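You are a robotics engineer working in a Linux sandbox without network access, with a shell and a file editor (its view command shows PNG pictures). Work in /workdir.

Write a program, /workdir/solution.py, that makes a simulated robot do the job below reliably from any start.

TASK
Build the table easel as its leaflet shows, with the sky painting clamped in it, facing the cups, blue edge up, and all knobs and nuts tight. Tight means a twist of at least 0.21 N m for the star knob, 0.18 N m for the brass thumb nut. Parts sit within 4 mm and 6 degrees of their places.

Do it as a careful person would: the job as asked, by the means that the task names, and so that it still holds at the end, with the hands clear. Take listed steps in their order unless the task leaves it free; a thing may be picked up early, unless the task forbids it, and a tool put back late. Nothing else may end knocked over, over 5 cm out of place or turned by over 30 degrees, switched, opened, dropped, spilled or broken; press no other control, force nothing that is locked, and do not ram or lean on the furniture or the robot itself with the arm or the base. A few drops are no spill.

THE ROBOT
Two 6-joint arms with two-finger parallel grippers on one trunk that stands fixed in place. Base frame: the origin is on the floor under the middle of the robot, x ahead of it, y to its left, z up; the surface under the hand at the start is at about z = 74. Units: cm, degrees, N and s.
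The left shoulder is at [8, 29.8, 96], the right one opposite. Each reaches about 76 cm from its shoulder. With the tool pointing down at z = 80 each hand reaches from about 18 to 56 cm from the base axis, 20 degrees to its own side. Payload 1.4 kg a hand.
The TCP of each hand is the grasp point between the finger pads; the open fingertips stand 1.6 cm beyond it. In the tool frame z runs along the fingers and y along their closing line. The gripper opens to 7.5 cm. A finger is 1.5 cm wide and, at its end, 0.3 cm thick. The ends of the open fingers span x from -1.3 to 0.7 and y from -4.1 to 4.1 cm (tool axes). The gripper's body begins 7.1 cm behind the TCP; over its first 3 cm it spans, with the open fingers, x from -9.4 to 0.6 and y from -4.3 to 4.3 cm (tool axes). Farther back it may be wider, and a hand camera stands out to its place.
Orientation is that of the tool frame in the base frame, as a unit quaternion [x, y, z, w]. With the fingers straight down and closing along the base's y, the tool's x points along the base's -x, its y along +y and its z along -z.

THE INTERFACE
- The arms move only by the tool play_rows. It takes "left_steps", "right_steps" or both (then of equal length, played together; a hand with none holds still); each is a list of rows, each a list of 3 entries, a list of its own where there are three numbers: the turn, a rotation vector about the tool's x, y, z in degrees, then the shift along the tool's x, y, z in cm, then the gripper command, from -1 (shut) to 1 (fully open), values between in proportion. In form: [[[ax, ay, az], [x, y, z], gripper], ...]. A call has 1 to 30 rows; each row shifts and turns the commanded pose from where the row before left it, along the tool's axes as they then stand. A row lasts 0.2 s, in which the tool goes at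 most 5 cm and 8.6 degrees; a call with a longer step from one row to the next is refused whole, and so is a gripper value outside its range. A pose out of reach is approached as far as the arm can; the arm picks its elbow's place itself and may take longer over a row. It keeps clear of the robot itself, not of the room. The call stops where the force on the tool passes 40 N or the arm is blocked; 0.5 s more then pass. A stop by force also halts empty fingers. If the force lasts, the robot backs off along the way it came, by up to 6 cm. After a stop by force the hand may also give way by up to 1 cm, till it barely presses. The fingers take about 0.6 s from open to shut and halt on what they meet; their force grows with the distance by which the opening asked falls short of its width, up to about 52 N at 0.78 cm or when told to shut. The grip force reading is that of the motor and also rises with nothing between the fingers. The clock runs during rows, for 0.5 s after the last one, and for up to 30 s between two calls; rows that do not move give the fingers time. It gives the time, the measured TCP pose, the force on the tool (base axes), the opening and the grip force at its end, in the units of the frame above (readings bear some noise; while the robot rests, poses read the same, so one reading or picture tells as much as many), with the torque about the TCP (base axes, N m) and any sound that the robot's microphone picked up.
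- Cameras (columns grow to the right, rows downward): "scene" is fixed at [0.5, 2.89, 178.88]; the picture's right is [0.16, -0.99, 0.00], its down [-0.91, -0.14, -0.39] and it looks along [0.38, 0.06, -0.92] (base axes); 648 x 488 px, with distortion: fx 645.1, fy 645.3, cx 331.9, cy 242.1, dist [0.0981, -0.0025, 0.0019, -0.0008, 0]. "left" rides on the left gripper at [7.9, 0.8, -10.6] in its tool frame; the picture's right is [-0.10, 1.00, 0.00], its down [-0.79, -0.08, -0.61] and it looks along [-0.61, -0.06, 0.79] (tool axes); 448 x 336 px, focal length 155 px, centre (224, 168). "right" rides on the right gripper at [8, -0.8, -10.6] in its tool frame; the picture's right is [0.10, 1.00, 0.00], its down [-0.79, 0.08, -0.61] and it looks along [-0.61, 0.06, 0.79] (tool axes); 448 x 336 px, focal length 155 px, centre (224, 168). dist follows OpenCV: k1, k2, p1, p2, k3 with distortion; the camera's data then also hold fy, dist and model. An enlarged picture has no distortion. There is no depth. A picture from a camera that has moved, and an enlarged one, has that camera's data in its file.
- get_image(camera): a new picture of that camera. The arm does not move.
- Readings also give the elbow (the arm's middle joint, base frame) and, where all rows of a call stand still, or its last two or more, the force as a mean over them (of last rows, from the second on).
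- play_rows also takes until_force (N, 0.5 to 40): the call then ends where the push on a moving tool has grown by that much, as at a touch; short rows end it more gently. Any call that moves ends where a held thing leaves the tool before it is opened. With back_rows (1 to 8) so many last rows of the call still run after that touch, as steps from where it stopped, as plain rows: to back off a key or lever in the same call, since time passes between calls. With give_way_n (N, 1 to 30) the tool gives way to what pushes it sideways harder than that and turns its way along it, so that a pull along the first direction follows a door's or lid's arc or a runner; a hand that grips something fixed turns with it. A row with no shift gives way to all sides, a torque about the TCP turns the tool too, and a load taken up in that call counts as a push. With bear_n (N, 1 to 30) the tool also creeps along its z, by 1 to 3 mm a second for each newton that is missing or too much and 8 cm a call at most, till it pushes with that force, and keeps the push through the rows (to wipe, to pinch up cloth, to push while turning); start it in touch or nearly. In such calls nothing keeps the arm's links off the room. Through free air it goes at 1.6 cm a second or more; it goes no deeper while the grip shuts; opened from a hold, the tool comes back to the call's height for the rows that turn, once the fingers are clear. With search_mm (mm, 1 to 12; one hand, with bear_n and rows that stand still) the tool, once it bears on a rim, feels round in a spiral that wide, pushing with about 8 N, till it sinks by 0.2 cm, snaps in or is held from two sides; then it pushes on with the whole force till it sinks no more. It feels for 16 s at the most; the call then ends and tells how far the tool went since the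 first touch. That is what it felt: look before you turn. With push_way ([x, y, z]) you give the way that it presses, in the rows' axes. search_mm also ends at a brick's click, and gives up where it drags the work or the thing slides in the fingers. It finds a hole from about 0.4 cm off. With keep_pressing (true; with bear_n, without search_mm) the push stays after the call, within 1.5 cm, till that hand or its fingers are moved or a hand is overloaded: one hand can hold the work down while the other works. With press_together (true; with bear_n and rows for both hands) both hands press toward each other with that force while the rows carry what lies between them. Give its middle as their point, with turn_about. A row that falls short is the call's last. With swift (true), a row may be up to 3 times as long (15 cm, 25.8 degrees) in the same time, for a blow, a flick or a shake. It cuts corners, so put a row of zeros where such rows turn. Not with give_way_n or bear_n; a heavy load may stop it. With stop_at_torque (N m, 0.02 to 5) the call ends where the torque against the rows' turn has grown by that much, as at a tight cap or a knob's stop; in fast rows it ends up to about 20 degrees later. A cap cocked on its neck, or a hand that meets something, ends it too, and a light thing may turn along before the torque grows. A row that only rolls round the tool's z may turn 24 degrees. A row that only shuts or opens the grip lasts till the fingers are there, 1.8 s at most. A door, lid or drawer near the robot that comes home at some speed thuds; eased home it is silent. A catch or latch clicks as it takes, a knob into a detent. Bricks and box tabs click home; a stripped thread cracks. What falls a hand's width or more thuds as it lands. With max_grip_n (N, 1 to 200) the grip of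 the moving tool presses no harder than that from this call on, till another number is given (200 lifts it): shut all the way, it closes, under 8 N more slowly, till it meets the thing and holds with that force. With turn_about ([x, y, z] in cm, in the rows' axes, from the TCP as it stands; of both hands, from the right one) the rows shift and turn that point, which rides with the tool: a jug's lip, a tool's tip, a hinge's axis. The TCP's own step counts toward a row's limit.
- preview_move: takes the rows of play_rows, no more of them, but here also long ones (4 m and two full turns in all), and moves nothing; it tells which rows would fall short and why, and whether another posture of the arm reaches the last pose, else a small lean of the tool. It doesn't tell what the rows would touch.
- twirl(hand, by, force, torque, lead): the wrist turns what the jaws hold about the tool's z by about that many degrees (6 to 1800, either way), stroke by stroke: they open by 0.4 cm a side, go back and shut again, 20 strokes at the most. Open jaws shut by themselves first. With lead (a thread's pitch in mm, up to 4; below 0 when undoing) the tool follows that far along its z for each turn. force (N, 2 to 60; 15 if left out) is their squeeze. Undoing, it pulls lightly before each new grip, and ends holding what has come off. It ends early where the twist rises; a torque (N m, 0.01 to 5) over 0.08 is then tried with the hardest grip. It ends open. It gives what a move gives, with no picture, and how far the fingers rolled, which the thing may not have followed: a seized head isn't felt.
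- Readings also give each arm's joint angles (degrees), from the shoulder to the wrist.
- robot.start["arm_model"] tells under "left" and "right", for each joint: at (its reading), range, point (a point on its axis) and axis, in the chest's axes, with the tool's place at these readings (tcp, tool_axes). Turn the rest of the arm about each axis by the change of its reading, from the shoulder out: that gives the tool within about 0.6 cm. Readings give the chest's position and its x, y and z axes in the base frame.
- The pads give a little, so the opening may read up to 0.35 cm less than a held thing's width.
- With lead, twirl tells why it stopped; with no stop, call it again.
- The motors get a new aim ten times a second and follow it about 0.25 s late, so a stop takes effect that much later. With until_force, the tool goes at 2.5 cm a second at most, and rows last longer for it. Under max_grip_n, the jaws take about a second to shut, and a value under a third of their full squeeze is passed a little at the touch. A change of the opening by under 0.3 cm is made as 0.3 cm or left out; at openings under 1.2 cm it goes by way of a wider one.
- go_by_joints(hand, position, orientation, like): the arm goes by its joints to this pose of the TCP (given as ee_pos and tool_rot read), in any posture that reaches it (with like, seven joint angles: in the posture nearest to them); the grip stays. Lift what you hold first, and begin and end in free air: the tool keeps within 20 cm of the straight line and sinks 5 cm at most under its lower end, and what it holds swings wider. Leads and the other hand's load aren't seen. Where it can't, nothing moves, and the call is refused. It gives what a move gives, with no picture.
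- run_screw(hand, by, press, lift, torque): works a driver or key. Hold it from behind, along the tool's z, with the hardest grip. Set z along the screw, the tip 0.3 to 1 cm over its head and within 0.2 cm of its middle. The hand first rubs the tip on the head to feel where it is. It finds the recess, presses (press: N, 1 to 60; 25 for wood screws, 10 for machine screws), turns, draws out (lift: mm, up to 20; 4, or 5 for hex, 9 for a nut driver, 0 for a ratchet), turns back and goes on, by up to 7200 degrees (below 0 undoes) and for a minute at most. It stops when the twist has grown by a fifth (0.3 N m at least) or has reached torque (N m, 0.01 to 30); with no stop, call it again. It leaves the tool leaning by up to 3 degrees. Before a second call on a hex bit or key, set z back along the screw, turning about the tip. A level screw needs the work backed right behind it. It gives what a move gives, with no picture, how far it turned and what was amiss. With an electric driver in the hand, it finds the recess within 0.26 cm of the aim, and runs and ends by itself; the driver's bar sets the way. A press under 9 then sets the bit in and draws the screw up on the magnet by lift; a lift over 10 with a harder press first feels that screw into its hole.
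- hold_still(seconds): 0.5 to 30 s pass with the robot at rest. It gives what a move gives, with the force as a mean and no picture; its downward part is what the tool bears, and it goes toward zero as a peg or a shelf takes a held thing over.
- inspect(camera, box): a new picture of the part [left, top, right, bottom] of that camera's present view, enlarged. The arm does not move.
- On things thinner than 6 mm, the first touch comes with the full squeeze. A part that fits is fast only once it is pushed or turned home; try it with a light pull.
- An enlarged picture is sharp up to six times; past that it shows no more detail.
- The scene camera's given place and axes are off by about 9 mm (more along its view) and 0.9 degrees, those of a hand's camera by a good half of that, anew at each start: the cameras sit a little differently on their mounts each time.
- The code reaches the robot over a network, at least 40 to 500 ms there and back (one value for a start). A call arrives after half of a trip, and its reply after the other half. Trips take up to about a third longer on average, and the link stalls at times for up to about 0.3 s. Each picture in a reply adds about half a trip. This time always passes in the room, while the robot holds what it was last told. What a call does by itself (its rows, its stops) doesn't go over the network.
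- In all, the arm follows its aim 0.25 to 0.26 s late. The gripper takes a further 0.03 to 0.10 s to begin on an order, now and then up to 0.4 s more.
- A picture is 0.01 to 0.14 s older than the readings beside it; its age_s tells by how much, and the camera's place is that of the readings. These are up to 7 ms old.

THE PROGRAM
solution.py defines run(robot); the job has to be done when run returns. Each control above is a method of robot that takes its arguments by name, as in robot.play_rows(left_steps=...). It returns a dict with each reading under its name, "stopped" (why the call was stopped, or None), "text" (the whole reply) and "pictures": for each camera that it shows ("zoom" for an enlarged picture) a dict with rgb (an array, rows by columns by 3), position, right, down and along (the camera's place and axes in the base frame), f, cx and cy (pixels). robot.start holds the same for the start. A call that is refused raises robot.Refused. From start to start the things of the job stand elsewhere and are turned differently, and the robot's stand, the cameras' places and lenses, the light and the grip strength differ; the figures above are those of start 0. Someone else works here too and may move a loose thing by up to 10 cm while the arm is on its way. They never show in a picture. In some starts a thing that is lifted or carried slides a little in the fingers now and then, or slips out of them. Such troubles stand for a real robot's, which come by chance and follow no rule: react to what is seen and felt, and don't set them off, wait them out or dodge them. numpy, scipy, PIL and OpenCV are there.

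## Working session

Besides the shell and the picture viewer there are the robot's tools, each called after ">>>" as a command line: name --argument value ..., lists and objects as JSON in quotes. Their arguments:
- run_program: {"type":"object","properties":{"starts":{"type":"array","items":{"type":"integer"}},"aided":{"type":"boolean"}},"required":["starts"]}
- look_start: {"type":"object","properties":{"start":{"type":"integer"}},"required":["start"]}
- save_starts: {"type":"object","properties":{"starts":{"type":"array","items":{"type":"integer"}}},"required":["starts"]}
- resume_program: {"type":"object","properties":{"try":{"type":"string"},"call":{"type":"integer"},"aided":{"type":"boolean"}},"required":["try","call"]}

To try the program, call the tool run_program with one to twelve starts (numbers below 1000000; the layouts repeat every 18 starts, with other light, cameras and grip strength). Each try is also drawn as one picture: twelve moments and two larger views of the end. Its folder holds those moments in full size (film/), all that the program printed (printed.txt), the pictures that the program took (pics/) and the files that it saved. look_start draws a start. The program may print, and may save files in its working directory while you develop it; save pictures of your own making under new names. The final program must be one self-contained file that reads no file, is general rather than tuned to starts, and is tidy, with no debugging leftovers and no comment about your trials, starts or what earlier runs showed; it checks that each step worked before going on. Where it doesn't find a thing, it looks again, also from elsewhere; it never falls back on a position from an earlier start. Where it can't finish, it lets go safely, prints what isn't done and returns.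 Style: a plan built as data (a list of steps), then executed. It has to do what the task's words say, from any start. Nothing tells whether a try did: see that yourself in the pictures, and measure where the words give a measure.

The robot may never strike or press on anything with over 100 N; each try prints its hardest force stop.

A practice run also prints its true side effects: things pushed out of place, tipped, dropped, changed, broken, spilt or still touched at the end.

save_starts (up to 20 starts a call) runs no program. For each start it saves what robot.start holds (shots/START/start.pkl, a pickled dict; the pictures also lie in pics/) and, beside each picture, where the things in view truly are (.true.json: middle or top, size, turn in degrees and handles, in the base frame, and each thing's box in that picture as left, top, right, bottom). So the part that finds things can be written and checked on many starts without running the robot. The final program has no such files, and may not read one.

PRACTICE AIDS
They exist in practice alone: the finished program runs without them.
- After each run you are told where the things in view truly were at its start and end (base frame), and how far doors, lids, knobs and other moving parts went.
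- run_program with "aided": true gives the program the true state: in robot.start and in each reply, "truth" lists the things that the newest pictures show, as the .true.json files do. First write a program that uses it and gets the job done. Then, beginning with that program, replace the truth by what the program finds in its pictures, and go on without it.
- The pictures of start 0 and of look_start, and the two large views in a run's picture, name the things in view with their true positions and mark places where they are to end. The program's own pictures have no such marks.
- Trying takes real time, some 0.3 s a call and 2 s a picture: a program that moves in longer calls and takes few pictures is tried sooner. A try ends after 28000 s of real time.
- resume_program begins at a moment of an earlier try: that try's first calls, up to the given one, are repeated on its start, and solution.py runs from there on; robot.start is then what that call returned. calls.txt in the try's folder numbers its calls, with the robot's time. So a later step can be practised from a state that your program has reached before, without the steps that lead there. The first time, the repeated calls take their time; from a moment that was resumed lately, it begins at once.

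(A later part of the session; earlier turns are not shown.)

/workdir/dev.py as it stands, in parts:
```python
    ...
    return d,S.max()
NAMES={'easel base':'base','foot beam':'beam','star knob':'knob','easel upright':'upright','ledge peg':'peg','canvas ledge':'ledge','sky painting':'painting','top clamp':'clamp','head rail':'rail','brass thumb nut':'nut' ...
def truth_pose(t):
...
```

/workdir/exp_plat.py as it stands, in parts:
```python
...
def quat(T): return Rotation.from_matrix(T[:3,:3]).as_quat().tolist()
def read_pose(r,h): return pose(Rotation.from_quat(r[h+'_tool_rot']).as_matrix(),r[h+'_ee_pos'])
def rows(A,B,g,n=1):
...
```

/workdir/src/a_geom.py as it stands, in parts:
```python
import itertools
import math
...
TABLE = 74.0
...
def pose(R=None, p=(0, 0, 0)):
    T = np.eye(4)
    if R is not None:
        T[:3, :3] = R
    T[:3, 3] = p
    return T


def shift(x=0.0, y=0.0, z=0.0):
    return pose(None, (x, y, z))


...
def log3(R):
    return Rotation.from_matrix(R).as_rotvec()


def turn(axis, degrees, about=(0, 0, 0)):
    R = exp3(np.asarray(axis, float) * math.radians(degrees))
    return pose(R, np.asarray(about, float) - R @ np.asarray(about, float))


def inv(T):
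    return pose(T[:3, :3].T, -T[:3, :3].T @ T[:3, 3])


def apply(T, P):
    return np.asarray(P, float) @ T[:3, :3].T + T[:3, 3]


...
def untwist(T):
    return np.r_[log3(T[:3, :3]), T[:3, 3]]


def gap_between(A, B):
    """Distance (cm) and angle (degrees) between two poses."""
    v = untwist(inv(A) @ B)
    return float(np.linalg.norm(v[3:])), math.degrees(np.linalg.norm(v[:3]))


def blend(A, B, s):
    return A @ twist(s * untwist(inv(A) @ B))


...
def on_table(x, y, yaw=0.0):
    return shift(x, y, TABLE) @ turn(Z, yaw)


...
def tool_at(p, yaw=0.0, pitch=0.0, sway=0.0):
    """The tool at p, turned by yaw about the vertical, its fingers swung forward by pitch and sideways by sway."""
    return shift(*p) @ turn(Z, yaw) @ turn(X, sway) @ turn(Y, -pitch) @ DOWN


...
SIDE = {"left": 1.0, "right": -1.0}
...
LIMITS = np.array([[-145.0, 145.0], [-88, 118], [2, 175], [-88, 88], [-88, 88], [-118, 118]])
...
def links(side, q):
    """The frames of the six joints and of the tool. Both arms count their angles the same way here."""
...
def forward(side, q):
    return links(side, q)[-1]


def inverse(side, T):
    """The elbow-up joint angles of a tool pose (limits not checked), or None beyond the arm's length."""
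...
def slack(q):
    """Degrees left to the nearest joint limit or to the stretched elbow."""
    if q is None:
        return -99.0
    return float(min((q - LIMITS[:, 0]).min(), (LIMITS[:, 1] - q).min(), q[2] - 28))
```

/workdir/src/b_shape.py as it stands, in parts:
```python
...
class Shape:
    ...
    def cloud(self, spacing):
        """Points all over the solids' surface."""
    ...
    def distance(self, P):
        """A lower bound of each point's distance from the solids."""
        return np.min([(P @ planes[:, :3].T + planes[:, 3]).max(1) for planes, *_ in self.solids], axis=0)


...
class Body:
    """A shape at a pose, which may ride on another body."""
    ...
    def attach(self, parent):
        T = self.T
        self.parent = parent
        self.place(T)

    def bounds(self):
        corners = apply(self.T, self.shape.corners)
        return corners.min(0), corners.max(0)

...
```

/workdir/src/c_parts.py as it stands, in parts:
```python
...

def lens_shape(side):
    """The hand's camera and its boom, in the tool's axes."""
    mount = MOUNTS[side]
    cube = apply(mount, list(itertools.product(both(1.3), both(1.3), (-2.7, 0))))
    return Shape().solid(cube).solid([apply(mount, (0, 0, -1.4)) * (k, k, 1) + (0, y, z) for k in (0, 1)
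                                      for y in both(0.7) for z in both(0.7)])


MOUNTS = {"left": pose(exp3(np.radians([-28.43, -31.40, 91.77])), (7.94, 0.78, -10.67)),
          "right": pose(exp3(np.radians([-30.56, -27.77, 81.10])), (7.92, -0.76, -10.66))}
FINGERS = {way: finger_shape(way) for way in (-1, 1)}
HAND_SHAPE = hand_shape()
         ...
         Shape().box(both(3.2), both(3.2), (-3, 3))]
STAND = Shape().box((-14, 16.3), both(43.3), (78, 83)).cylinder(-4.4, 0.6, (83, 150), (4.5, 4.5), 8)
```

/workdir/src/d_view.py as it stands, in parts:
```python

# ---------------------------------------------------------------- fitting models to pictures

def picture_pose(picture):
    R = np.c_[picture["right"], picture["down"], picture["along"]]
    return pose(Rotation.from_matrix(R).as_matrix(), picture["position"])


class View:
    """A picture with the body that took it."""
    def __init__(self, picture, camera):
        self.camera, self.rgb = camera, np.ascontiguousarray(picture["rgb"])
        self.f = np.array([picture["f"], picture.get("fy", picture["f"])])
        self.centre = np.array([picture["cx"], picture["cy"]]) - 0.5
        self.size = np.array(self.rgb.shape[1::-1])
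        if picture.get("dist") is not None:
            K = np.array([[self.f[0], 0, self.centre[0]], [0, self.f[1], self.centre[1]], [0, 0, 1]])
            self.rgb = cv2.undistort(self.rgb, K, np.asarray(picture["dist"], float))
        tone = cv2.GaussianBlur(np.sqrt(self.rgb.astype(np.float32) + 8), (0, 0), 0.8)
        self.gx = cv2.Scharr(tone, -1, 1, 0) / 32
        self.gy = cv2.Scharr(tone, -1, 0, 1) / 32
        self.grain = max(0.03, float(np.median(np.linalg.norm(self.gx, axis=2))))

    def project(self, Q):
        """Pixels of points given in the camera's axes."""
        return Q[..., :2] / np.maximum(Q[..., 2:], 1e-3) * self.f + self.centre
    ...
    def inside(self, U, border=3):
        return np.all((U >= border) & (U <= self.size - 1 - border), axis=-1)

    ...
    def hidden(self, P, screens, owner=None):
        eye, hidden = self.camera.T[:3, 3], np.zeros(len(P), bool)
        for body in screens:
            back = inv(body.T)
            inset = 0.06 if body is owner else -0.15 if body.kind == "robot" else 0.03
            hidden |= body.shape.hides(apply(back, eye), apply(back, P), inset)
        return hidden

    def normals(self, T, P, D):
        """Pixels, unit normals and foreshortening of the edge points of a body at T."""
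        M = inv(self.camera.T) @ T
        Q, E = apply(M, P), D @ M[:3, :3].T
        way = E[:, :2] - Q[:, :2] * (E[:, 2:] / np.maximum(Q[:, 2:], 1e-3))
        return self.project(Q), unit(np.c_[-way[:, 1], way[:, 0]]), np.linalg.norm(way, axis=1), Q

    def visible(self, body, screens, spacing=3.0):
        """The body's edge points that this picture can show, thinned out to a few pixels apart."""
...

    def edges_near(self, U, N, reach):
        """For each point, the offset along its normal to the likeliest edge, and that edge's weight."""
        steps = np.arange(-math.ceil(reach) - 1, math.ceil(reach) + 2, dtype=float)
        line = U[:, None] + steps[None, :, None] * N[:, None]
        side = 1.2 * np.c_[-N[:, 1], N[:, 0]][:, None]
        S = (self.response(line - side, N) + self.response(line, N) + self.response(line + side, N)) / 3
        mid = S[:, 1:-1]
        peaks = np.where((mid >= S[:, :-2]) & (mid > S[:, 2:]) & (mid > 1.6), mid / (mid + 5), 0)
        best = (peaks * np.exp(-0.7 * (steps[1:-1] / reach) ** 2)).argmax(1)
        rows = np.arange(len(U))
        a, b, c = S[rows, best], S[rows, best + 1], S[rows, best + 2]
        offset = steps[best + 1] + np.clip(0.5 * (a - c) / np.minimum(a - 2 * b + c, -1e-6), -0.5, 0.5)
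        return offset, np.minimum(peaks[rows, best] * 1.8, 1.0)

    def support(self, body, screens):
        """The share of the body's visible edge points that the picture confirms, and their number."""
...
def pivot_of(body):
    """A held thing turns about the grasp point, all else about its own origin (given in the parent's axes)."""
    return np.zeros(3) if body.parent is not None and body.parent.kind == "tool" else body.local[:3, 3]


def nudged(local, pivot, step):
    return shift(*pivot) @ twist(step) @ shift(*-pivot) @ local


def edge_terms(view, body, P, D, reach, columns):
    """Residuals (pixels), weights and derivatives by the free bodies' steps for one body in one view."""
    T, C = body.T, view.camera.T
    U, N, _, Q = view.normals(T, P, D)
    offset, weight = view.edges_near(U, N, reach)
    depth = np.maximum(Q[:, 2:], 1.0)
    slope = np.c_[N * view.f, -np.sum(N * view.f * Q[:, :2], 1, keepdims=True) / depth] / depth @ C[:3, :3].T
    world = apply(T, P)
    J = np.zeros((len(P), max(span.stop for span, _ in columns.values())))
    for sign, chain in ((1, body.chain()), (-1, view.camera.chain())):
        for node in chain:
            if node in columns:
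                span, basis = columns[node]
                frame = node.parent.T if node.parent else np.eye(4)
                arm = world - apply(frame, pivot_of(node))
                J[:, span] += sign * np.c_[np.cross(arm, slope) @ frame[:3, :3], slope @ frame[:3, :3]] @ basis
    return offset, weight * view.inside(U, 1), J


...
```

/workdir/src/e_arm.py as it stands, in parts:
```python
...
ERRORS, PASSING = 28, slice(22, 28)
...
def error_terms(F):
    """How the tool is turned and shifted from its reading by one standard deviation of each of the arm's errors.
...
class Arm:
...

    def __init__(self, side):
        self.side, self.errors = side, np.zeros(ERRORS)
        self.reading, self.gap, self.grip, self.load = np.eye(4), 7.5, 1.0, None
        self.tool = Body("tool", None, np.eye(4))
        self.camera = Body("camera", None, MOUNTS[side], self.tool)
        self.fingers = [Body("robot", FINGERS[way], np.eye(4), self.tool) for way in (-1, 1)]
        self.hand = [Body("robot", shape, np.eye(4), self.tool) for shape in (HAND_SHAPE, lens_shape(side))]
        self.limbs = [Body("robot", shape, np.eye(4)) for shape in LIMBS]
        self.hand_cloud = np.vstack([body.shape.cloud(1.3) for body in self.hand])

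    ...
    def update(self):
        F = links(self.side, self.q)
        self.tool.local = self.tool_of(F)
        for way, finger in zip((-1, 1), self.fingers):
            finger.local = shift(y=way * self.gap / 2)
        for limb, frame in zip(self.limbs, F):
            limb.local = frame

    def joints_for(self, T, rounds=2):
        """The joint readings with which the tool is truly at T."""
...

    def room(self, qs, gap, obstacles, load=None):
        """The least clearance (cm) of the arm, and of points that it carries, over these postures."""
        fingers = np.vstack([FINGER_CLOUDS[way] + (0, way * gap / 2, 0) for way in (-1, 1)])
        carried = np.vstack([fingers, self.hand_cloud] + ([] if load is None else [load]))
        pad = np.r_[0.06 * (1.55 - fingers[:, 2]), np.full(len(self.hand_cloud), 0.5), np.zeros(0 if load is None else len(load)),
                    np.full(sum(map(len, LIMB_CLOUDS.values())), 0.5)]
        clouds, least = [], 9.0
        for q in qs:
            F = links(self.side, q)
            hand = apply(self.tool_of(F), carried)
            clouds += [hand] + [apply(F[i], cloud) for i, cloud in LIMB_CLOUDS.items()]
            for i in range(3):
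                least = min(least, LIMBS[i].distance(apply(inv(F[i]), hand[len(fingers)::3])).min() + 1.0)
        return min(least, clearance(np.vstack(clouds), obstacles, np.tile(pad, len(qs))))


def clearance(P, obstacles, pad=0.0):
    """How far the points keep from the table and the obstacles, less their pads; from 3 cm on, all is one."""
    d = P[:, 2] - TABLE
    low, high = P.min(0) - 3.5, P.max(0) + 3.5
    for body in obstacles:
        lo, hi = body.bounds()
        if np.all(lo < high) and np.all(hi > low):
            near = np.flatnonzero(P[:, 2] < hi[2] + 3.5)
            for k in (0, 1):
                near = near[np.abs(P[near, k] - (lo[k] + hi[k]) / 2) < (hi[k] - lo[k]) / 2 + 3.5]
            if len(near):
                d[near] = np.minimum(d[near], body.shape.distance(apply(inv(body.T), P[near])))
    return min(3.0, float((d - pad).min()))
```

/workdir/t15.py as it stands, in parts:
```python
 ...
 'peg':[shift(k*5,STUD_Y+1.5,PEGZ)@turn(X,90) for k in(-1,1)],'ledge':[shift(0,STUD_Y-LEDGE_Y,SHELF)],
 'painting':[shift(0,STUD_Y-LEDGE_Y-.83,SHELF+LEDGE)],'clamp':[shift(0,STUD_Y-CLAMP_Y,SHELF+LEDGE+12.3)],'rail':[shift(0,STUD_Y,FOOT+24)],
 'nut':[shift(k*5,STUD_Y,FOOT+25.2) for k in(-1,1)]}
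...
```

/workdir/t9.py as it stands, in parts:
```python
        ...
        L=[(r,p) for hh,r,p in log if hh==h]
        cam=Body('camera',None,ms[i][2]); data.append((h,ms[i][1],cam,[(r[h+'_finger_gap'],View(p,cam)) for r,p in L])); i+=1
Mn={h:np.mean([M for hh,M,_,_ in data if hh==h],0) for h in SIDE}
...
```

```bash
cd /workdir && python - <<'E'
s=open('src/d_view.py').read()
i=s.index('def edge_terms')
s=s[:i]+'''def pixel_rates(view, body, P, free):
    """How the pixels of a body's points move with the free numbers (points x 2 x numbers)."""
    C, world = view.camera.T, apply(body.T, P)
    Q = apply(inv(C), world)
    depth = np.maximum(Q[:, 2], 1.0)[:, None, None]
    slope = (C[:3, :2].T - Q[:, :2, None] / depth * C[:3, 2]) * view.f[:, None] / depth
    J = np.zeros((len(P), 2, next(iter(free.values())).shape[1]))
    for sign, chain in ((1, body.chain()), (-1, view.camera.chain())):
        for node in chain:
            if node in free:
                frame = node.parent.T if node.parent else np.eye(4)
                arm = (world - apply(frame, pivot_of(node)))[:, None]
                rates = np.concatenate([np.cross(arm, slope) @ frame[:3, :3], slope @ frame[:3, :3]], 2)
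                J += sign * (rates.reshape(-1, 6) @ free[node]).reshape(J.shape)
    return J


def rough_fit(seen, free, rng):
    """Search the widest directions of the doubt by trial, where it is too wide for following the nearest edges."""
    keep = 500 / max(500, sum(len(item[2]) for item in seen))
    sets = []
    for view, body, P, D in seen:
        some = rng.random(len(P)) < max(keep, 20 / len(P))
        U, N, *_ = view.normals(body.T, P[some], D[some])
        sets.append((view, U, N, pixel_rates(view, body, P[some], free)))
    J = np.concatenate([item[3] for item in sets])
    _, sizes, ways = np.linalg.svd(J.reshape(-1, J.shape[2]) / math.sqrt(len(J)), full_matrices=False)
    sizes, ways = sizes[:7], ways[:7]
    if sizes[0] < 2.0:
        return np.zeros(J.shape[2])
    trials, blur = np.r_[np.zeros((1, len(sizes))), 1.25 * rng.normal(size=(4000, len(sizes)))], min(6.0, max(1.5, sizes[0] / 2.5))
    while True:
        scores = -0.004 * (trials ** 2).sum(1)
        for view, U, N, rates in sets:
            scores += view.edginess(U + np.einsum("pik,tk->tpi", rates @ ways.T, trials), N, blur).sum(1) / len(J)
        trials = trials[np.argsort(-scores)[:25]]
        if blur < 1.3:
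            return trials[0] @ ways
        trials = np.r_[trials, np.repeat(trials, 40, 0) + rng.normal(size=(1000, len(sizes))) * np.minimum(0.7, 0.6 * blur / sizes)]
        blur = max(1.2, blur * 0.65)


def fit(views, targets, free, screens, reaches=(4, 3, 2.5, 2, 1.5), rng=None):
    """Move the free bodies till the targets' edges lie on those in the views.

    free tells each body's step for a common row of numbers, each of which is expected to be about 1 in size.
    Returns these numbers and their covariance."""
    def move():
        for body, basis in free.items():
            body.local = nudged(*first[body], basis @ a)

    def sight():
        seen = [(view, body, *view.visible(body, screens)) for view in views for body in targets]
        return [item for item in seen if len(item[2]) >= 4]

    first = {body: (body.local, pivot_of(body)) for body in free}
    n = next(iter(free.values())).shape[1]
    a, H = np.zeros(n), np.eye(n)
    seen = sight()
    if seen and rng is not None:
        a = rough_fit(seen, free, rng)
        move()
    for k, reach in enumerate(reaches):
        if k == 2 or (k == 0 and a.any()):
            seen = sight()
        terms = []
        for view, body, P, D in seen:
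            U, N, *_ = view.normals(body.T, P, D)
            offset, weight = view.edges_near(U, N, reach)
            terms.append((offset, weight * view.inside(U, 1), np.einsum("pi,pik->pk", N, pixel_rates(view, body, P, free))))
        if not terms:
            break
        r, w, J = (np.concatenate(part) for part in zip(*terms))
        step = np.zeros(n)
        for scale in (0.8, 0.5, 0.35, 0.3):
            W = w / (1 + ((r - J @ step) / (scale * reach)) ** 2) ** 2 / (0.6 + 0.25 * reach) ** 2
            H = J.T @ (J * W[:, None]) + np.eye(n)
            step = np.linalg.solve(H, J.T @ (W * r) - a)
        a = a + step
        move()
    return a, np.linalg.inv(H)
'''
s=s.replace('''    def edges_near(self''','''    def edginess(self, U, N, blur):
        """How much of an edge across N there is within about blur pixels of U: up to 1, and near 0 in clutter."""
        blur = min((1.2, 2.0, 3.0, 4.5, 6.5), key=lambda level: abs(level - blur))
        if blur not in self.charts:
            angles = np.arange(8) * np.pi / 8
            across = [np.linalg.norm(self.gx * math.cos(t) + self.gy * math.sin(t), axis=2) for t in angles]
            charts = [np.maximum(across[k] - 0.8 * across[k - 4], 0) / self.grain for k in range(8)]
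            disc = cv2.getStructuringElement(cv2.MORPH_ELLIPSE, (2 * int(blur * 0.8) + 1,) * 2)
            charts = np.array([cv2.GaussianBlur(cv2.dilate(c / (c + 6), disc), (0, 0), 0.55 * blur) for c in charts])
            self.charts[blur] = np.pad(charts - 0.7 * charts.mean(0), ((0, 0), (1, 1), (1, 1)))
        at = np.clip(U + 1.5, 0, self.size + 1).astype(int)
        way = np.round(np.arctan2(N[..., 1], N[..., 0]) * 8 / np.pi).astype(int) % 8
        return self.charts[blur][way, at[..., 1], at[..., 0]]

    def edges_near(self''')
s=s.replace('''axis=2))))

    def project''','''axis=2))))
        self.charts = {}

    def project''')
open('src/d_view.py','w').write(s)

s=open('src/c_parts.py').read()
s=s.replace('''def lens_shape(side):
    """The hand's camera and its boom, in the tool's axes."""
    mount = MOUNTS[side]
''','''def lens_shape(mount):
    """The hand's camera and its boom, in the tool's axes."""
''')
i=s.index('MOUNTS = {'); j=s.index('FINGERS = {')
s=s[:i]+s[j:]
open('src/c_parts.py','w').write(s)
s=open('src/e_arm.py').read()
s=s.replace('def __init__(self, side):','def __init__(self, side, mount):').replace('MOUNTS[side]','mount').replace('lens_shape(side)','lens_shape(mount)')
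s=s.replace('def room(self, qs, gap, obstacles, load=None):','def room(self, qs, gap, obstacles, load=None, floor=TABLE):').replace('np.tile(pad, len(qs))))','np.tile(pad, len(qs)), floor))')
s=s.replace('def clearance(P, obstacles, pad=0.0):','def clearance(P, obstacles, pad=0.0, floor=TABLE):').replace('d = P[:, 2] - TABLE','d = P[:, 2] - floor').replace('keep from the table and','keep from the floor level and')
s+='''

class Doubt:
    """The joint covariance of all that is estimated: poses of bodies and errors of arms."""

    def __init__(self):
        self.spans, self.P = {}, np.zeros((0, 0))

    def reset(self, key, basis):
        if key not in self.spans:
            self.spans[key] = slice(len(self.P), len(self.P) + len(basis))
            self.P = np.pad(self.P, (0, len(basis)))
        self.P[self.spans[key]] = self.P[:, self.spans[key]] = 0
        self.widen(key, basis)

    def widen(self, key, basis):
        self.P[self.spans[key], self.spans[key]] += basis @ basis.T

    def fade(self, arm, keep):
        """The passing part of an arm's error is renewed as the arm moves."""
        rows = np.arange(len(self.P))[self.spans[arm]][PASSING]
        arm.errors[PASSING] *= keep
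        self.P[rows] *= keep
        self.P[:, rows] *= keep
        self.P[rows, rows] += 1 - keep ** 2

    def freedom(self, bodies, arms):
        """The steps of these bodies and of the arms' tools for a row of unit numbers, and the whole state's steps."""
        A = np.zeros((len(bodies) + len(arms), 6, len(self.P)))
        for rows, key in zip(A, bodies + arms):
            rows[:, self.spans[key]] = error_terms(links(key.side, key.q)) if key in arms else np.eye(6)
        A = A.reshape(-1, len(self.P))
        sizes, ways = np.linalg.eigh(A @ self.P @ A.T)
        sizes, ways = np.sqrt(sizes[sizes > 1e-10]), ways[:, sizes > 1e-10]
        steps = (ways * sizes).reshape(-1, 6, len(sizes))
        return dict(zip(bodies + [arm.tool for arm in arms], steps)), self.P @ A.T @ ways / sizes

    def accept(self, gain, a, spread):
        change = gain @ a
        self.P -= gain @ (np.eye(len(a)) - spread) @ gain.T
        for key, span in self.spans.items():
            if isinstance(key, Arm):
                key.errors += change[span]
                key.update()
            else:
                key.local = nudged(key.local, pivot_of(key), change[span])
'''
open('src/e_arm.py','w').write(s)
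E
cat > src/f_plan.py <<'E'


# ---------------------------------------------------------------- finding a way for an arm

JOINT_PACE = np.array([1.0, 1.0, 0.8, 0.5, 0.45, 0.3])


def between(a, b, step=3.0):
    n = max(1, math.ceil(np.abs((b - a) * JOINT_PACE).max() / step))
    return [a + (b - a) * (k + 1) / n for k in range(n)]


def line_of(A, B, cm=1.5, degrees=5.0):
    """Poses on the straight way from A to B, without A."""
    far, angle = gap_between(A, B)
    n = max(1, math.ceil(far / cm), math.ceil(angle / degrees))
    return [blend(A, B, (k + 1) / n) for k in range(n)]


def find_way(arm, goal, obstacles, rng, margin=1.8):
    """Postures that lead from the present one to the goal and keep the margin, or as much of it as the ends do."""
    start, gap = arm.q, max(arm.gap, 3.75 * (1 + arm.grip) if arm.load is None else 0)
    load = None if arm.load is None else apply(arm.load.local, arm.load.shape.cloud(1.0))
    ends = [(q, arm.room([q], gap, obstacles, load) - 0.25) for q in (start, goal)]

    def free(a, b):
        qs = between(a, b)
        needs = np.array([min([margin] + [room + 0.07 * max(0, np.abs((q - end) * JOINT_PACE).max() - 2) for end, room in ends])
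                          for q in qs]).round(1)
        for need in np.unique(needs)[::-1]:
            some = [q for q, n in zip(qs, needs) if n == need]
            if any(arm.room(some[k::3], gap, obstacles, load) < need for k in range(min(3, len(some)))):
                return False
        return True

    def shortened(way):
        short = [way[0]]
        while len(way) > 1:
            k = next((k for k in range(len(way) - 1, 1, -1) if free(way[0], way[k])), 1)
            way = way[k:]
            short.append(way[0])
        return short

    def eased(q):
        """Postures that raise the hand or draw it back."""
        T = forward(arm.side, q)
        ways = [shift(z=h) @ T for h in (4, 9, 16)] + [shift(z=h) @ T @ shift(z=-6) for h in (0, 6)]
        return [p for p in (inverse(arm.side, W) for W in ways) if slack(p) > 2]

    if free(start, goal):
        return [start, goal]
    trees = [[[q]] + [[q, p] for p in eased(q) if free(q, p)] for q in (start, goal)]
    pairs = sorted(itertools.product(*trees), key=lambda pair: pair[0][-1][1] + pair[0][-1][2] + pair[1][-1][1] + pair[1][-1][2])
    for a, b in pairs[:6]:
        if free(a[-1], b[-1]):
            return shortened(a + b[::-1])
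    for trial in range(300):
        wide = min(1.0, 0.3 + trial / 100)
        q = start + (goal - start) * rng.random() + rng.normal(size=6) * wide * (35, 30, 30, 35, 35, 40) - (0, 12, 12, 0, 0, 0)
        q = np.clip(q, LIMITS[:, 0] + (4, 4, 30, 4, 4, 4), LIMITS[:, 1] - 4)
        if not upright_wrist(arm.side, q) or arm.room([q], gap, obstacles, load) < margin:
            continue
        joined = []
        for tree in trees:
            near = sorted(tree, key=lambda way: np.linalg.norm((way[-1] - q) * JOINT_PACE))[:2]
            way = next((way + [q] for way in near if free(way[-1], q)), None)
            if way:
                tree.append(way)
                joined.append(way)
        if len(joined) == 2:
            return shortened(joined[0] + joined[1][-2::-1])
    return None


def upright_wrist(side, q):
    """Whether the wrist keeps well ahead of the shoulder's axis, where poses and postures match one to one."""
    F = links(side, q)
    return apply(inv(F[0]), F[4][:3, 3])[0] > 9
E
```

```text
(no output)
```

```bash
cd /workdir && python - <<'E'
s=open('src/d_view.py').read()
s=s.replace('''        for body in screens:
            back = inv(body.T)
''','''        camera = inv(self.camera.T)
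        U = self.project(apply(camera, P))
        for body in screens:
            T = body.T
            Q = apply(camera @ T, body.shape.corners)
            V = self.project(Q)
            if Q[:, 2].max() < 0 or Q[:, 2].min() > 1 and ((V.min(0) > U.max(0) + 5) | (V.max(0) < U.min(0) - 5)).any():
                continue
            back = inv(T)
''')
open('src/d_view.py','w').write(s)
E
cat > src/h_shop.py <<'E'


# ---------------------------------------------------------------- the robot and what it knows

class Trouble(Exception):
    """A step did not go as it should."""


LYING = play((0, 0, 1), (1, 1, 0))


def read_pose(reply, side):
    return pose(Rotation.from_quat(reply[side + "_tool_rot"]).as_matrix(), reply[side + "_ee_pos"])


def row(A, B, grip):
    step = untwist(inv(A) @ B)
    return [np.degrees(step[:3]).round(4).tolist(), step[3:].round(4).tolist(), grip]


def paced(poses, cm, degrees):
    """Rows' poses along a finely given way, with a gentle start and end."""
    lengths = np.cumsum([0] + [max(far / cm, angle / degrees, 1e-6) for far, angle in map(gap_between, poses, poses[1:])])
    n = math.ceil(lengths[-1] + 2) if lengths[-1] > 1 else 1
    speeds = np.minimum(np.minimum(np.arange(n) + 1, n - np.arange(n)) / 3, 1)
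    marks = np.interp(np.cumsum(speeds) / speeds.sum() * lengths[-1], lengths, np.arange(len(poses)))
    return [blend(poses[k], poses[k + 1], m - k) for m in marks for k in [min(int(m), len(poses) - 2)]]


class Shop:
    """Moves the arms, takes pictures and keeps the model of the table in step with them."""

    def __init__(self, robot):
        start = robot.start
        self.robot, self.rng, self.doubt = robot, np.random.default_rng(0), Doubt()
        self.things, self.fixtures = [], [Body("robot", STAND, np.eye(4))]
        self.scene = Body("camera", None, picture_pose(start["pictures"]["scene"]))
        self.doubt.reset(self.scene, play(0.7, 0.8))
        self.arms, self.lenses = [], {"scene": start["pictures"]["scene"]}
        for side in SIDE:
            arm = Arm(side, inv(read_pose(start, side)) @ picture_pose(start["pictures"][side]))
            arm.reading = arm.aim = read_pose(start, side)
            self.doubt.reset(arm, np.eye(ERRORS))
            self.doubt.reset(arm.camera, play(0.35, 0.4))
            self.arms.append(arm)
            self.lenses[side] = start["pictures"][side]
        self.read(start)

    def read(self, reply):
        for arm in self.arms:
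            far, angle = gap_between(arm.reading, read_pose(reply, arm.side))
            arm.reading, arm.gap = read_pose(reply, arm.side), reply[arm.side + "_finger_gap"]
            self.doubt.fade(arm, math.exp(-far / 25 - angle / 50 - (0.06 if far > 0.03 else 0)))
            arm.update()
        return reply

    def other(self, arm):
        return self.arms[1 - self.arms.index(arm)]

    def obstacles(self, arm, but=()):
        things = [thing for thing in self.things if thing is not arm.load and thing not in but]
        return things + self.fixtures + self.other(arm).bodies()

    def add(self, kind, T, doubt):
        thing = Body(kind, SHAPES[kind], T)
        self.things.append(thing)
        self.doubt.reset(thing, doubt)
        return thing

    # -- moving

    def play(self, arm, aims, **options):
        """Play rows through these commanded poses; tells why they stopped, if they did."""
        for k in range(0, len(aims), 30):
            some = aims[k:k + 30]
            rows = [row(A, B, arm.grip) for A, B in zip([arm.aim] + some, some)]
            reply = self.read(self.robot.play_rows(**{arm.side + "_steps": rows}, **options))
            arm.aim = arm.reading if reply["stopped"] else some[-1]
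            note("play", arm.side, len(rows), options, reply)
            if reply["stopped"]:
                return reply["stopped"]
        return None

    def reading_for(self, arm, T):
        q = arm.joints_for(T)
        if slack(q) < -0.5:
            raise Trouble("a pose is out of the %s arm's reach" % arm.side)
        return forward(arm.side, q)

    def glide(self, arm, T, cm=1.0, degrees=4.0, **options):
        """Move the tool straight to T."""
        way = [arm.aim] + line_of(arm.aim, self.reading_for(arm, T), 50, 50)
        return self.play(arm, paced(way, cm, degrees), **options)

    def settle(self, arm, T, cm=1.0, close=0.05):
        """Move the tool straight to T through free air, and make up for what it falls short."""
        for _ in range(4):
            far, angle = gap_between(arm.tool.T, T)
            if far < close and angle < 5 * close:
                return
            arm.aim = arm.reading
            if self.glide(arm, T, cm):
                raise Trouble("the %s hand was stopped" % arm.side)
            close *= 1.3
        if gap_between(arm.tool.T, T)[0] > 0.5:
            raise Trouble("the %s hand falls short" % arm.side)

    def travel(self, arm, T):
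        """Bring the tool to T round all that is in the way."""
        goal = inverse(arm.side, self.reading_for(arm, T))
        way = find_way(arm, goal, self.obstacles(arm), self.rng)
        if way is None:
            raise Trouble("there is no free way for the %s arm" % arm.side)
        arm.aim = arm.reading
        aims = []
        for a, b in zip(way, way[1:]):
            poses = [forward(arm.side, q) for q in [a] + between(a, b, 1.5)]
            aims += paced(poses, *((3.5, 7.5) if arm.load is None else (2.5, 6.0)))
        if self.play(arm, aims) or gap_between(arm.reading, arm.aim)[0] > 3:
            raise Trouble("the %s arm was held up on its way" % arm.side)

    def open(self, arm, gap):
        arm.grip = float(np.clip(gap / 3.75 - 1, -1, 1))
        self.play(arm, [arm.aim])

    def shut(self, arm, force):
        arm.grip = -1.0
        self.play(arm, [arm.aim] * 2, max_grip_n=force)

    # -- looking

    def shoot(self, arm=None, around=None):
        """A picture of an arm's camera or of the scene camera; an enlarged one of the points around, if given."""
        name, camera = (arm.side, arm.camera) if arm else ("scene", self.scene)
        if around is None:
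            return View(self.robot.get_image(camera=name)["pictures"][name], camera)
        lens = self.lenses[name]
        size = np.array(lens["rgb"].shape[1::-1])
        Q = apply(inv(camera.T), around)
        U = np.clip(Q[:, :2] / np.maximum(Q[:, 2:], 1) * lens["f"] + (lens["cx"], lens["cy"]), 0, size)
        half = size / 2 * np.clip(((np.ptp(U, axis=0) + 16) / size).max(), 0.22, 1)
        middle = np.clip((U.min(0) + U.max(0)) / 2, half, size - half)
        box = np.r_[middle - half, middle + half].round().astype(int).tolist()
        return View(self.robot.inspect(camera=name, box=box)["pictures"]["zoom"], camera)

    def screens(self):
        return self.things + self.fixtures[:1] + [body for arm in self.arms for body in arm.bodies()]

    def supports(self, views, bodies):
        """For each body, the share of its visible edge that the views confirm, and how many points that is."""
        screens, shares = self.screens(), {}
        for body in bodies:
            each = np.array([view.support(body, screens) for view in views])
            shares[body] = (each[:, 0] @ each[:, 1] / max(1, each[:, 1].sum()), int(each[:, 1].sum()))
        return shares

    def study(self, views, targets=None):
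        """Bring the model into line with these pictures. Returns the supports of the things in view."""
        arms = [arm for arm in self.arms if any(view.camera is arm.camera for view in views)]
        screens = self.screens()
        if targets is None:
            targets = [thing for thing in self.things if any(len(view.visible(thing, screens)[0]) >= 8 for view in views)]
        for attempt in range(2):
            nodes = {node for body in targets + [view.camera for view in views] for node in body.chain()}
            bodies = [key for key in self.doubt.spans if key in nodes]
            free, gain = self.doubt.freedom(bodies, [arm for arm in self.arms if arm in arms or arm.tool in nodes])
            before = {body: body.local for body in free}
            a, spread = fit(views, targets, free, screens, rng=self.rng)
            if attempt == 0:
                shares = self.supports(views, targets)
            for body, local in before.items():
                body.local = local
            good = [body for body in targets if shares[body][0] > 0.4]
            if len(good) == len(targets) or attempt == 1:
                self.doubt.accept(gain, a, spread)
            if len(good) in (0, len(targets)):
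                break
            targets = good
        note("study", views, shares, self)
        return shares

    def look(self, arm, around=None):
        for thing in self.things:
            if thing.parent is None:
                self.doubt.widen(thing, LYING * [0.1, 0.03, 0.03])
        return self.study([self.shoot(arm)] + ([] if around is None else [self.shoot(arm, around)]))
E
cat > src/i_grasp.py <<'E'


# ---------------------------------------------------------------- choosing how to hold a part

def grasp(point, yaw=0.0, pitch=0.0, depth=0.7):
    """The tool in a part's axes, with the given point between its pads, depth beyond the TCP."""
    return tool_at(point, yaw, pitch) @ shift(-0.1, 0, -depth)


def lowest(G, gap):
    return min(apply(G, FINGERS[way].corners + (0, way * gap / 2, 0))[:, 2].min() for way in (-1, 1))


def raised(G, level):
    """The same grasp with the fingers' lowest point at this level."""
    return shift(z=level - lowest(G, 0)) @ G


Grasp = collections.namedtuple("Grasp", "pose width opening cost")
ROUND, TWO_WAYS, ONE_WAY = range(0, 360, 15), (0, 180), (0,)
ALONG_Z = turn(X, 90) @ turn(Z, 90)


def across(width, opening, places, level, pitches, ideal=0):
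    """Grasps across a part that lies along x, from both of its ends' sides."""
    return [Grasp(turn(Z, yaw) @ raised(grasp((x, 0, level + 0.8), 0, pitch), level), width, opening,
                  abs(x) / 4 + abs(pitch - ideal) / 30) for yaw in TWO_WAYS for x in places for pitch in pitches]


def about(width, opening, height, level, pitches):
    """Grasps of a round part; the first pitch is the best."""
    return [Grasp(raised(grasp((0, 0, height), 0, pitch, 0.75), level), width, opening, abs(pitch - pitches[0]) / 15)
            for pitch in pitches]


Handling = collections.namedtuple("Handling", "turns squeeze grasps")
HANDLING = {
    "base": Handling(ONE_WAY, 60, [Grasp(shift(0, STUD_Y, BOARD) @ g.pose, *g[1:]) for g in across(4, 5.6, (0,), 0.5, (0, 15, -15, 30))]),
    "beam": Handling(TWO_WAYS, 60, across(4, 5.4, (0,), 1.0, (0, 15, 30, -15))),
    "knob": Handling(ROUND, 60, about(2.9, 4.4, 0.95, 0.25, (0, 15, 30, 45))),
    "upright": Handling(TWO_WAYS, 60, [Grasp(ALONG_Z @ raised(grasp((z, 0, 0), 0, pitch), -0.7), 1.8, 3.0, abs(z - 9) / 3 + abs(pitch + 20) / 15)
                                       for z in (9, 11, 13) for pitch in (-25, -20, -12, 0)]),
    "peg": Handling(ROUND, 60, about(1.4, 2.8, 3.8, 3.05, (-30, -22, -12, 0))),
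    "ledge": Handling(ONE_WAY, 60, across(5.6, 6.8, (-8.6,), 0.2, (47,), 47)),
    "painting": Handling(ONE_WAY, 30, across(1.76, 3.4, (0,), 11.2, (20, 30, 45), 20) + across(1.76, 3.4, (-7.8,), 11.0, (45, 60), 45)),
    "clamp": Handling(ONE_WAY, 60, across(5.8, 7.2, (0, -3, -5.5), 0.3, (0, 15, 30, 45), 15)),
    "rail": Handling(TWO_WAYS, 60, across(2.4, 3.8, (0, -2.5, -5), 0.2, (0, 15, 30, 45), 15)),
    "nut": Handling(ROUND, 60, about(2.6, 4.0, 1.05, 0.3, (25, 35, 45))),
    "cup": Handling(ROUND, 12, about(4.3, 5.8, 2.6, 1.6, (30, 45, 15))),
}

Option = collections.namedtuple("Option", "cost arm grasp pose")


def strain(arm, tools):
    """The postures for these tool poses, and how hard they are on the arm."""
    qs, worst = [], 99.0
    for T in tools:
        if slack(inverse(arm.side, T)) < -5:
            return None, math.inf
        qs.append(arm.joints_for(T, 1))
        worst = min(worst, slack(qs[-1]))
        if worst < 3 or not upright_wrist(arm.side, qs[-1]):
            return None, math.inf
    return qs, max(0.0, 30 - worst) ** 2 / 150 + sum(abs(qs[-1][4:]) / (90, 200))


def best_pose(arm, held, poses, offsets, obstacles, gap=None):
    """The best of a part's poses for this grasp, with the hand going through the offsets from it."""
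    tried = []
    for T in poses:
        qs, cost = strain(arm, [shift(*offset) @ T @ held.pose for offset in offsets])
        if qs:
            tried.append((cost, qs, T))
    best = Option(math.inf, arm, held, None)
    for cost, qs, T in sorted(tried, key=lambda item: item[0]):
        if cost < best.cost:
            room = arm.room(qs[-1:], gap or held.opening, obstacles, floor=TABLE - 1)
            if room > 0:
                room = min(room, arm.room(qs[:-1], gap or held.opening, obstacles, floor=TABLE - 1))
            if room > 0 and cost + 4 * max(0, 0.8 - room) < best.cost:
                best = Option(cost + 4 * max(0, 0.8 - room), arm, held, T)
    return best


def variants(kind, T):
    return [T @ turn(Z, angle) for angle in HANDLING[kind].turns]
E
sed -i 's/^import itertools/import collections\nimport itertools/' src/a_geom.py
cat > dbg.py <<'E'
import pickle, time as _time, traceback
_LOG = open("log.txt", "w"); _N = [0]; _T0 = _time.time(); _NOW = [0]
np.set_printoptions(precision=2, suppress=True, linewidth=200)
def say(*a):
    print("%4.0f" % _NOW[0], *a, file=_LOG, flush=True)
def _draw(view, bodies, screens):
    im = view.rgb.copy()
    for b in bodies:
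        P, D = view.visible(b, screens)
        if len(P) == 0: continue
        U, N, _, Q = view.normals(b.T, P, D); o, w = view.edges_near(U, N, 2)
        for u, oo, ww in zip(U, o, w):
            cv2.circle(im, (int(u[0] * 16), int(u[1] * 16)), 10, (0, 255, 255) if ww > 0 and abs(oo) < 1 else (255, 0, 0), -1, cv2.LINE_AA, 4)
    return im
def note(what, *a):
    if what == "play":
        side, n, options, r = a; _NOW[0] = r["time"]
        extra = r["text"].split("time:")[0].strip().replace("\n", " | ")[:260]
        say("  play", side[0], n, options or "", np.array(r[side + "_ee_pos"]), "F", r[side + "_wrist_force"], "M", r[side + "_torque"], "gap", r[side + "_finger_gap"], extra)
    elif what == "study":
        views, shares, shop = a; _N[0] += 1
        say("  study", _N[0], " ".join("%s %.2f/%d" % (b.kind, s, n) for b, (s, n) in shares.items()))
        scr = shop.screens(); ims = [_draw(v, list(shares), scr) for v in views]
        h = max(i.shape[0] for i in ims)
        cv2.imwrite("v%03d.jpg" % _N[0], np.hstack([np.pad(i, ((0, h - len(i)), (0, 0), (0, 0))) for i in ims])[..., ::-1])
    else:
        say(what, *a)
NAMES = {'easel base': 'base', 'foot beam': 'beam', 'star knob': 'knob', 'easel upright': 'upright', 'ledge peg': 'peg', 'canvas ledge': 'ledge', 'sky painting': 'painting', 'top clamp': 'clamp', 'head rail': 'rail', 'brass thumb nut': 'nut', 'dipper cup': 'cup'}
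def truth_pose(t):
    T = on_table(t['centre'][0], t['centre'][1], t['yaw'])
    if t['name'] == 'easel upright': T = T @ shift(0, -13.1, .9) @ turn(X, -90)
    if t['name'] == 'sky painting': T = T @ shift(z=.8)
    return T
def fmt(T):
    return "%s %s" % (T[:3, 3].round(2), np.degrees(log3(T[:3, :3])).round(1))
E
python - <<'E'
import pickle
l=pickle.load(open('/workdir/runs/006_start9/log.pkl','rb')); print(l[3][1]['text'])
E
grep -o '"truth.*' runs/008_start7/printed.txt | head -c 300; cat exp_zoom.py
```

```text
time: 10.6
left_ee_pos: [35.04, 20.44, 94.12]
left_tool_rot: [-0.465, 0.88, 0.084, 0.044]
left_wrist_force: [-2.4, 1.2, -0.6]
left_mean force: [-3.01, 1.12, -1.15]
left_torque: [-0.02, -0.02, -0.07]
left_finger_gap: 7.5
left_grasp_force: 0.2
left_joint angles: [16.2, 13.5, 0.0, 97.4, 72.2, 100.5, 72.1]
left_elbow: [13.89, 27.71, 121.69]
right_ee_pos: [22.01, -42.11, 100.95]
right_tool_rot: [0.302, 0.953, -0.003, 0.0]
right_wrist_force: [0.7, -1.5, 1.4]
right_mean force: [1.21, -0.89, 0.76]
right_torque: [-0.02, 0.03, -0.02]
right_finger_gap: 7.5
right_grasp_force: 0.0
right_joint angles: [-36.6, -5.7, 0.0, 103.3, 82.3, 90.3, -1.4]
right_elbow: [5.52, -29.6, 122.29]
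chest position: [-0.02, -0.0, 96.0]
chest axes: [[1.0, 0.0, 0.0], [0.0, 1.0, 0.0], [0.0, 0.0, 1.0]]
import pickle
def quat(T): return Rotation.from_matrix(T[:3,:3]).as_quat().tolist()
def run(robot):
    log=[]
    def go(h,T):
        return robot.go_by_joints(hand=h,position=T[:3,3].tolist(),orientation=quat(T))
    S=robot.start['pictures']['scene']; C=pose(np.c_[S['right'],S['down'],S['along']],S['position'])
    def zoom(P,size):
        p=apply(inv(C),P); u=S['f']*p[:2]/p[2]+(S['cx'],S['cy']); w=max(54,size/p[2]*S['f']/2)
        r=robot.inspect(camera='scene',box=[int(max(0,u[0]-w)),int(max(0,u[1]-w*.75)),int(min(648,u[0]+w)),int(min(488,u[1]+w*.75))])
        return r['pictures']['zoom']
    go('right',tool_at((16,-52,101),yaw=-65))
    if S['position'][1]>60: go('left',tool_at((22,6,102),yaw=-55,pitch=30))
    else: go('left',tool_at((8,56,101),yaw=80))
    r=robot.get_image(camera='scene')
    tr=r['truth']
    for t in tr:
        try: log.append((t,zoom(t['centre'],max(t['size'])*1.4)))
        except robot.Refused: pass
    pickle.dump((tr,log),open('log.pkl','wb'))
```

```bash
cd /workdir && cat > src/j_work.py <<'E'


# ---------------------------------------------------------------- handling the parts

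Seat = collections.namedtuple("Seat", "kind pose way depth")
LIFT = [4.5 * Z, 2 * Z, 0 * Z]
IN_HAND = play((0.6, 1.5, 0.6), (0.15, 0.06, 0.15))


def reach_of(body, margin=0.6):
    """The corners of a box round the body."""
    lo, hi = body.bounds()
    return np.array(list(itertools.product(*zip(lo - margin, hi + margin))))


class Builder(Shop):

    def park(self, arm):
        self.travel(arm, tool_at((17, 50 * SIDE[arm.side], 100), yaw=55 * SIDE[arm.side]))

    def engage(self, arm):
        if abs(self.other(arm).tool.T[1, 3]) < 45:
            self.park(self.other(arm))

    def fixed_things(self, but=()):
        return [thing for thing in self.things if thing not in but] + self.fixtures

    def way_in(self, seat):
        way = self.base.T[:3, :3] @ seat.way
        return [way * d for d in np.linspace(seat.depth + 1.2, 0, 3 + int(seat.depth / 5))]

    def choose(self, part, seat):
        best = (math.inf, None, None)
        obstacles = self.fixed_things([part])
        for arm, held in itertools.product(self.arms, HANDLING[part.kind].grasps):
            if held.cost < best[0]:
                pick = best_pose(arm, held, variants(part.kind, part.T), LIFT, obstacles)
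                if held.cost + pick.cost < best[0]:
                    put = best_pose(arm, held, variants(part.kind, self.base.T @ seat.pose), self.way_in(seat), obstacles, held.width + 0.8)
                    if held.cost + pick.cost + put.cost < best[0]:
                        best = (held.cost + pick.cost + put.cost, pick, put)
        return best

    def pick(self, part, option):
        arm, held = option.arm, option.grasp
        relative = inv(part.T) @ option.pose
        self.engage(arm)
        self.open(arm, held.opening)
        self.travel(arm, shift(z=4.5) @ part.T @ relative @ held.pose)
        small = np.ptp(part.shape.corners, axis=0).max() < 6
        for height in (4.5, 1.8):
            self.settle(arm, shift(z=height) @ part.T @ relative @ held.pose, close=0.2)
            shares = self.look(arm, reach_of(part) if small and height < 3 else None)
            if shares.get(part, (0, 0))[0] < 0.45:
                raise Trouble("the %s is not where it was" % part.kind)
        T = part.T @ relative @ held.pose
        self.settle(arm, shift(z=1.2) @ T)
        self.settle(arm, T, 0.5)
        self.shut(arm, HANDLING[part.kind].squeeze)
        if abs(arm.gap - held.width + 0.1) > 0.45:
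            raise Trouble("the fingers did not close on the %s" % part.kind)
        note("in hand", fmt(inv(relative @ held.pose) @ inv(inv(arm.tool.T) @ part.T)))
        part.parent, arm.load = arm.tool, part
        part.local = inv(held.pose)
        self.doubt.reset(part, IN_HAND)
        self.glide(arm, shift(z=4.5) @ arm.tool.T)
        self.look(arm, reach_of(part) if small else None)
        note("lifted", fmt(held.pose @ part.local))

    def align(self, arm, seat, spin, out, around=None):
        """Bring the held part in line with its seat, this far out; returns the tool's pose for any such distance."""
        part = arm.load

        def tool(d):
            return self.base.T @ shift(*(seat.way * d)) @ seat.pose @ spin @ inv(part.local)

        for _ in range(3):
            self.settle(arm, tool(out))
            self.look(arm, around and around())
            far, angle = gap_between(part.T, tool(out) @ part.local)
            note("align", out, fmt(inv(tool(out) @ part.local) @ part.T))
            if far < 0.12 and angle < 0.7:
                break
        self.settle(arm, tool(out))
        return tool

    def release(self, arm, gap, parent, doubt):
        part = arm.load
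        self.open(arm, gap)
        arm.load = None
        part.attach(parent)
        self.doubt.reset(part, doubt)
E
cat > exp1.py <<'E'
def setup(robot):
    w = Builder(robot)
    for t in robot.start["truth"]:
        k = NAMES[t["name"]]
        b = w.add(k, truth_pose(t), LYING * [1, .2, .2])
        if k == "base": w.base = b
    for arm in w.arms:
        w.study([View(robot.start["pictures"][arm.side], arm.camera)], arm.fingers)
    L, R = w.arms
    w.park(R)
    for p, yaw, pitch in (((33, 18, 95), 0, 0), ((35, 30, 94), -60, 10), ((40, 8, 92), 40, 20), ((40, 15, 92), -80, 30)):
        w.travel(L, tool_at(p, yaw, pitch)); w.look(L); say("err", fmt(inv(L.reading) @ L.tool.T))
    return w
def run(robot):
  try:
    w = setup(robot); L, R = w.arms
    of = lambda k: [t for t in w.things if t.kind == k and t.parent is None]
    seat = Seat("beam", shift(0, STUD_Y, BOARD), Z, STUD_TOP - BOARD)
    part = of("beam")[0]
    t0 = _time.time(); c, pick, put = w.choose(part, seat); say("choose", c, _time.time() - t0, pick.arm.side, fmt(pick.grasp.pose))
    w.pick(part, pick); arm = pick.arm
    spin = inv(w.base.T @ seat.pose) @ put.pose
    w.travel(arm, shift(z=seat.depth + 1.5) @ put.pose @ inv(part.local))
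    w.align(arm, seat, spin, seat.depth + 1.5)
    tool = w.align(arm, seat, spin, seat.depth + 0.4)
    w.glide(arm, tool(1.0), until_force=8)
    say("depth", fmt(inv(w.base.T @ seat.pose @ spin) @ part.T))
    w.glide(arm, tool(0.3), 0.3)
    for d in (0.1, -0.1, -0.3, -0.5, -0.7, -0.3, 0):
        w.glide(arm, tool(d), 0.3); say("depth", d, fmt(inv(w.base.T @ seat.pose @ spin) @ part.T))
    w.release(arm, 5.4, w.base, play((0, 0, .3), .06)); part.local = seat.pose @ spin
    w.glide(arm, shift(z=5) @ arm.tool.T); w.look(arm); say("seated", fmt(part.local))
    seat = Seat("knob", shift(-STUD_X, STUD_Y, BOARD + BEAM), Z, STUD_TOP - BOARD - BEAM)
    c, pick, put, part = min([w.choose(p, seat) + (p,) for p in of("knob")], key=lambda o: o[0]); say("choose", c, pick.arm.side, fmt(pick.grasp.pose))
    w.pick(part, pick); arm = pick.arm
    spin = inv(w.base.T @ seat.pose) @ put.pose
    w.travel(arm, shift(z=seat.depth + 2) @ put.pose @ inv(part.local))
    w.align(arm, seat, spin, seat.depth + 2, lambda: reach_of(part, 2.5))
    tool = w.align(arm, seat, spin, seat.depth + 0.4, lambda: reach_of(part, 1.5))
    for d in (0.2, 0.1, 0, -0.1, -0.2, -0.3, -0.4, -0.5):
        w.glide(arm, tool(seat.depth + d), 0.3); say("depth", d, fmt(inv(w.base.T @ seat.pose @ spin) @ part.T))
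    w.look(arm, reach_of(part, 1.5))
    for k in range(4):
        r = w.read(robot.twirl(hand=arm.side, by=360, force=20, torque=0.3, lead=1.25)); note("play", arm.side, 0, "twirl", r); say(r["text"])
        w.shoot(arm, reach_of(part, 1.5))
  except Exception:
    say(traceback.format_exc())
E
cat > mk.sh <<'E'
#!/bin/bash
cd /workdir; cat src/[a-y]_*.py dbg.py "$1" > solution.py; python -m py_compile solution.py
E
chmod +x mk.sh; ./mk.sh exp1.py
```

```text
(no output)
```

>>> run_program --starts '[12]' --aided true

```text
start 12: the program ran to its end; ended at 17 s after 9 calls; force stops 0; side effects: none; picture: runs/011_start12/film.png
truly, at the start (base frame, cm): easel base middle [40.6, 16.6, 77.5], turned -91.0 degrees; foot beam middle [22.0, 17.4, 75.8], turned -90.0 degrees; easel upright middle [41.8, 34.0, 74.9], turned -88.0 degrees; ledge peg middle [60.2, -1.2, 76.4], turned 69.0 degrees; dipper cup middle [25.9, -18.6, 75.7], turned 143.0 degrees; easel upright middle [35.6, 38.2, 74.9], turned -90.0 degrees; ledge peg middle [58.4, 4.7, 76.4], turned -95.0 degrees; dipper cup middle [36.3, -25.4, 75.7], turned 110.0 degrees; canvas ledge middle [35.6, 43.6, 76.0], turned 0.0 degrees; sky painting middle [49.1, -12.6, 81.3], turned -92.0 degrees; top clamp middle [39.5, -11.3, 75.1], turned 82.0 degrees; head rail middle [24.4, -5.4, 74.6], turned -92.0 degrees; star knob middle [31.4, -3.9, 74.7], turned 71.0 degrees; brass thumb nut middle [55.0, 15.6, 74.7], turned 171.0 degrees; star knob middle [29.3, 17.0, 74.7], turned 69.0 degrees; brass thumb nut middle [52.1, 2.7, 74.7], turned 126.0 degrees
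truly, at the end (base frame, cm): easel base middle [40.6, 16.6, 77.5], turned -91.0 degrees; foot beam middle [22.0, 17.4, 75.8], turned -90.0 degrees; easel upright middle [41.8, 34.0, 74.9], turned -88.0 degrees; ledge peg middle [60.2, -1.2, 76.4], turned 69.0 degrees; dipper cup middle [25.9, -18.6, 75.7], turned 143.0 degrees; easel upright middle [35.6, 38.2, 74.9], turned -90.0 degrees; ledge peg middle [58.4, 4.7, 76.4], turned -95.0 degrees; dipper cup middle [36.3, -25.4, 75.7], turned 110.0 degrees; canvas ledge middle [35.6, 43.6, 76.0], turned 0.0 degrees; sky painting middle [49.1, -12.6, 81.3], turned -92.0 degrees; top clamp middle [39.5, -11.3, 75.1], turned 82.0 degrees; head rail middle [24.4, -5.4, 74.6], turned -92.0 degrees; star knob middle [31.4, -3.9, 74.7], turned 71.0 degrees; brass thumb nut middle [55.0, 15.6, 74.7], turned 171.0 degrees; star knob middle [29.3, 17.0, 74.7], turned 69.0 degrees; brass thumb nut middle [52.1, 2.7, 74.7], turned 126.0 degrees
```

```bash
cd /workdir && d=$(ls -d runs/*|tail -1); echo $d; cut -c1-260 $d/log.txt | head -150
```

```text
runs/011_start12
   0   study 1 robot 0.00/0 robot 0.00/0
   0   study 2 robot 0.00/0 robot 0.00/0
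   4   play r 16  [ 16.86 -50.07  99.86] F [2.4, -1.3, 0.7] M [-0.02, 0.01, -0.02] gap 7.51 
   5   play l 4  [32.92 17.92 95.14] F [0.6, -1.2, 1.4] M [0.0, 0.05, 0.03] gap 7.51 
   5   study 3 
   5 err [0. 0. 0.] [-0.  0.  0.]
   8   play l 11  [35.06 30.11 93.82] F [1.9, -1.0, -0.5] M [0.06, -0.01, 0.04] gap 7.51 
   8   study 4 
   8 err [-0.  0. -0.] [ 0.  0. -0.]
  12   play l 16  [39.9   7.92 92.22] F [0.1, 1.3, -0.2] M [-0.04, 0.03, -0.06] gap 7.51 
  12   study 5 
  12 err [ 0. -0.  0.] [ 0. -0. -0.]
  17   play l 19  [39.93 15.08 91.76] F [3.4, -0.8, 0.5] M [0.05, 0.08, 0.05] gap 7.51 
  17   study 6 
  17 err [-0. -0. -0.] [ 0. -0. -0.]
  17 Traceback (most recent call last):
  File "solution.py", line 1234, in run
    t0 = _time.time(); c, pick, put = w.choose(part, seat); say("choose", c, _time.time() - t0, pick.arm.side, fmt(pick.grasp.pose))
                                                                                                ^^^^^^^^
AttributeError: 'NoneType' object has no attribute 'arm'
```

```bash
cd /workdir && sed -i 's/both(1.3), both(1.3), (-2.7, 0))/both(1.3), both(1.3), (-2.8, -0.3))/; s/mount, (0, 0, -1.4))/mount, (0, 0, -1.6))/; s/box((-14, 16.3), both(43.3), (78, 83))/box((-14, 16.1), both(43.3), (78, 82.6))/' src/c_parts.py && sed -i 's/"beam": Handling(TWO_WAYS, 60, across(4, 5.4, (0,), 1.0, (0, 15, 30, -15))),/"beam": Handling(TWO_WAYS, 60, across(4, 5.0, (0,), 1.4, (0, 15, 30, -15))),/' src/i_grasp.py && ./mk.sh exp1.py
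```

```text
(no output)
```

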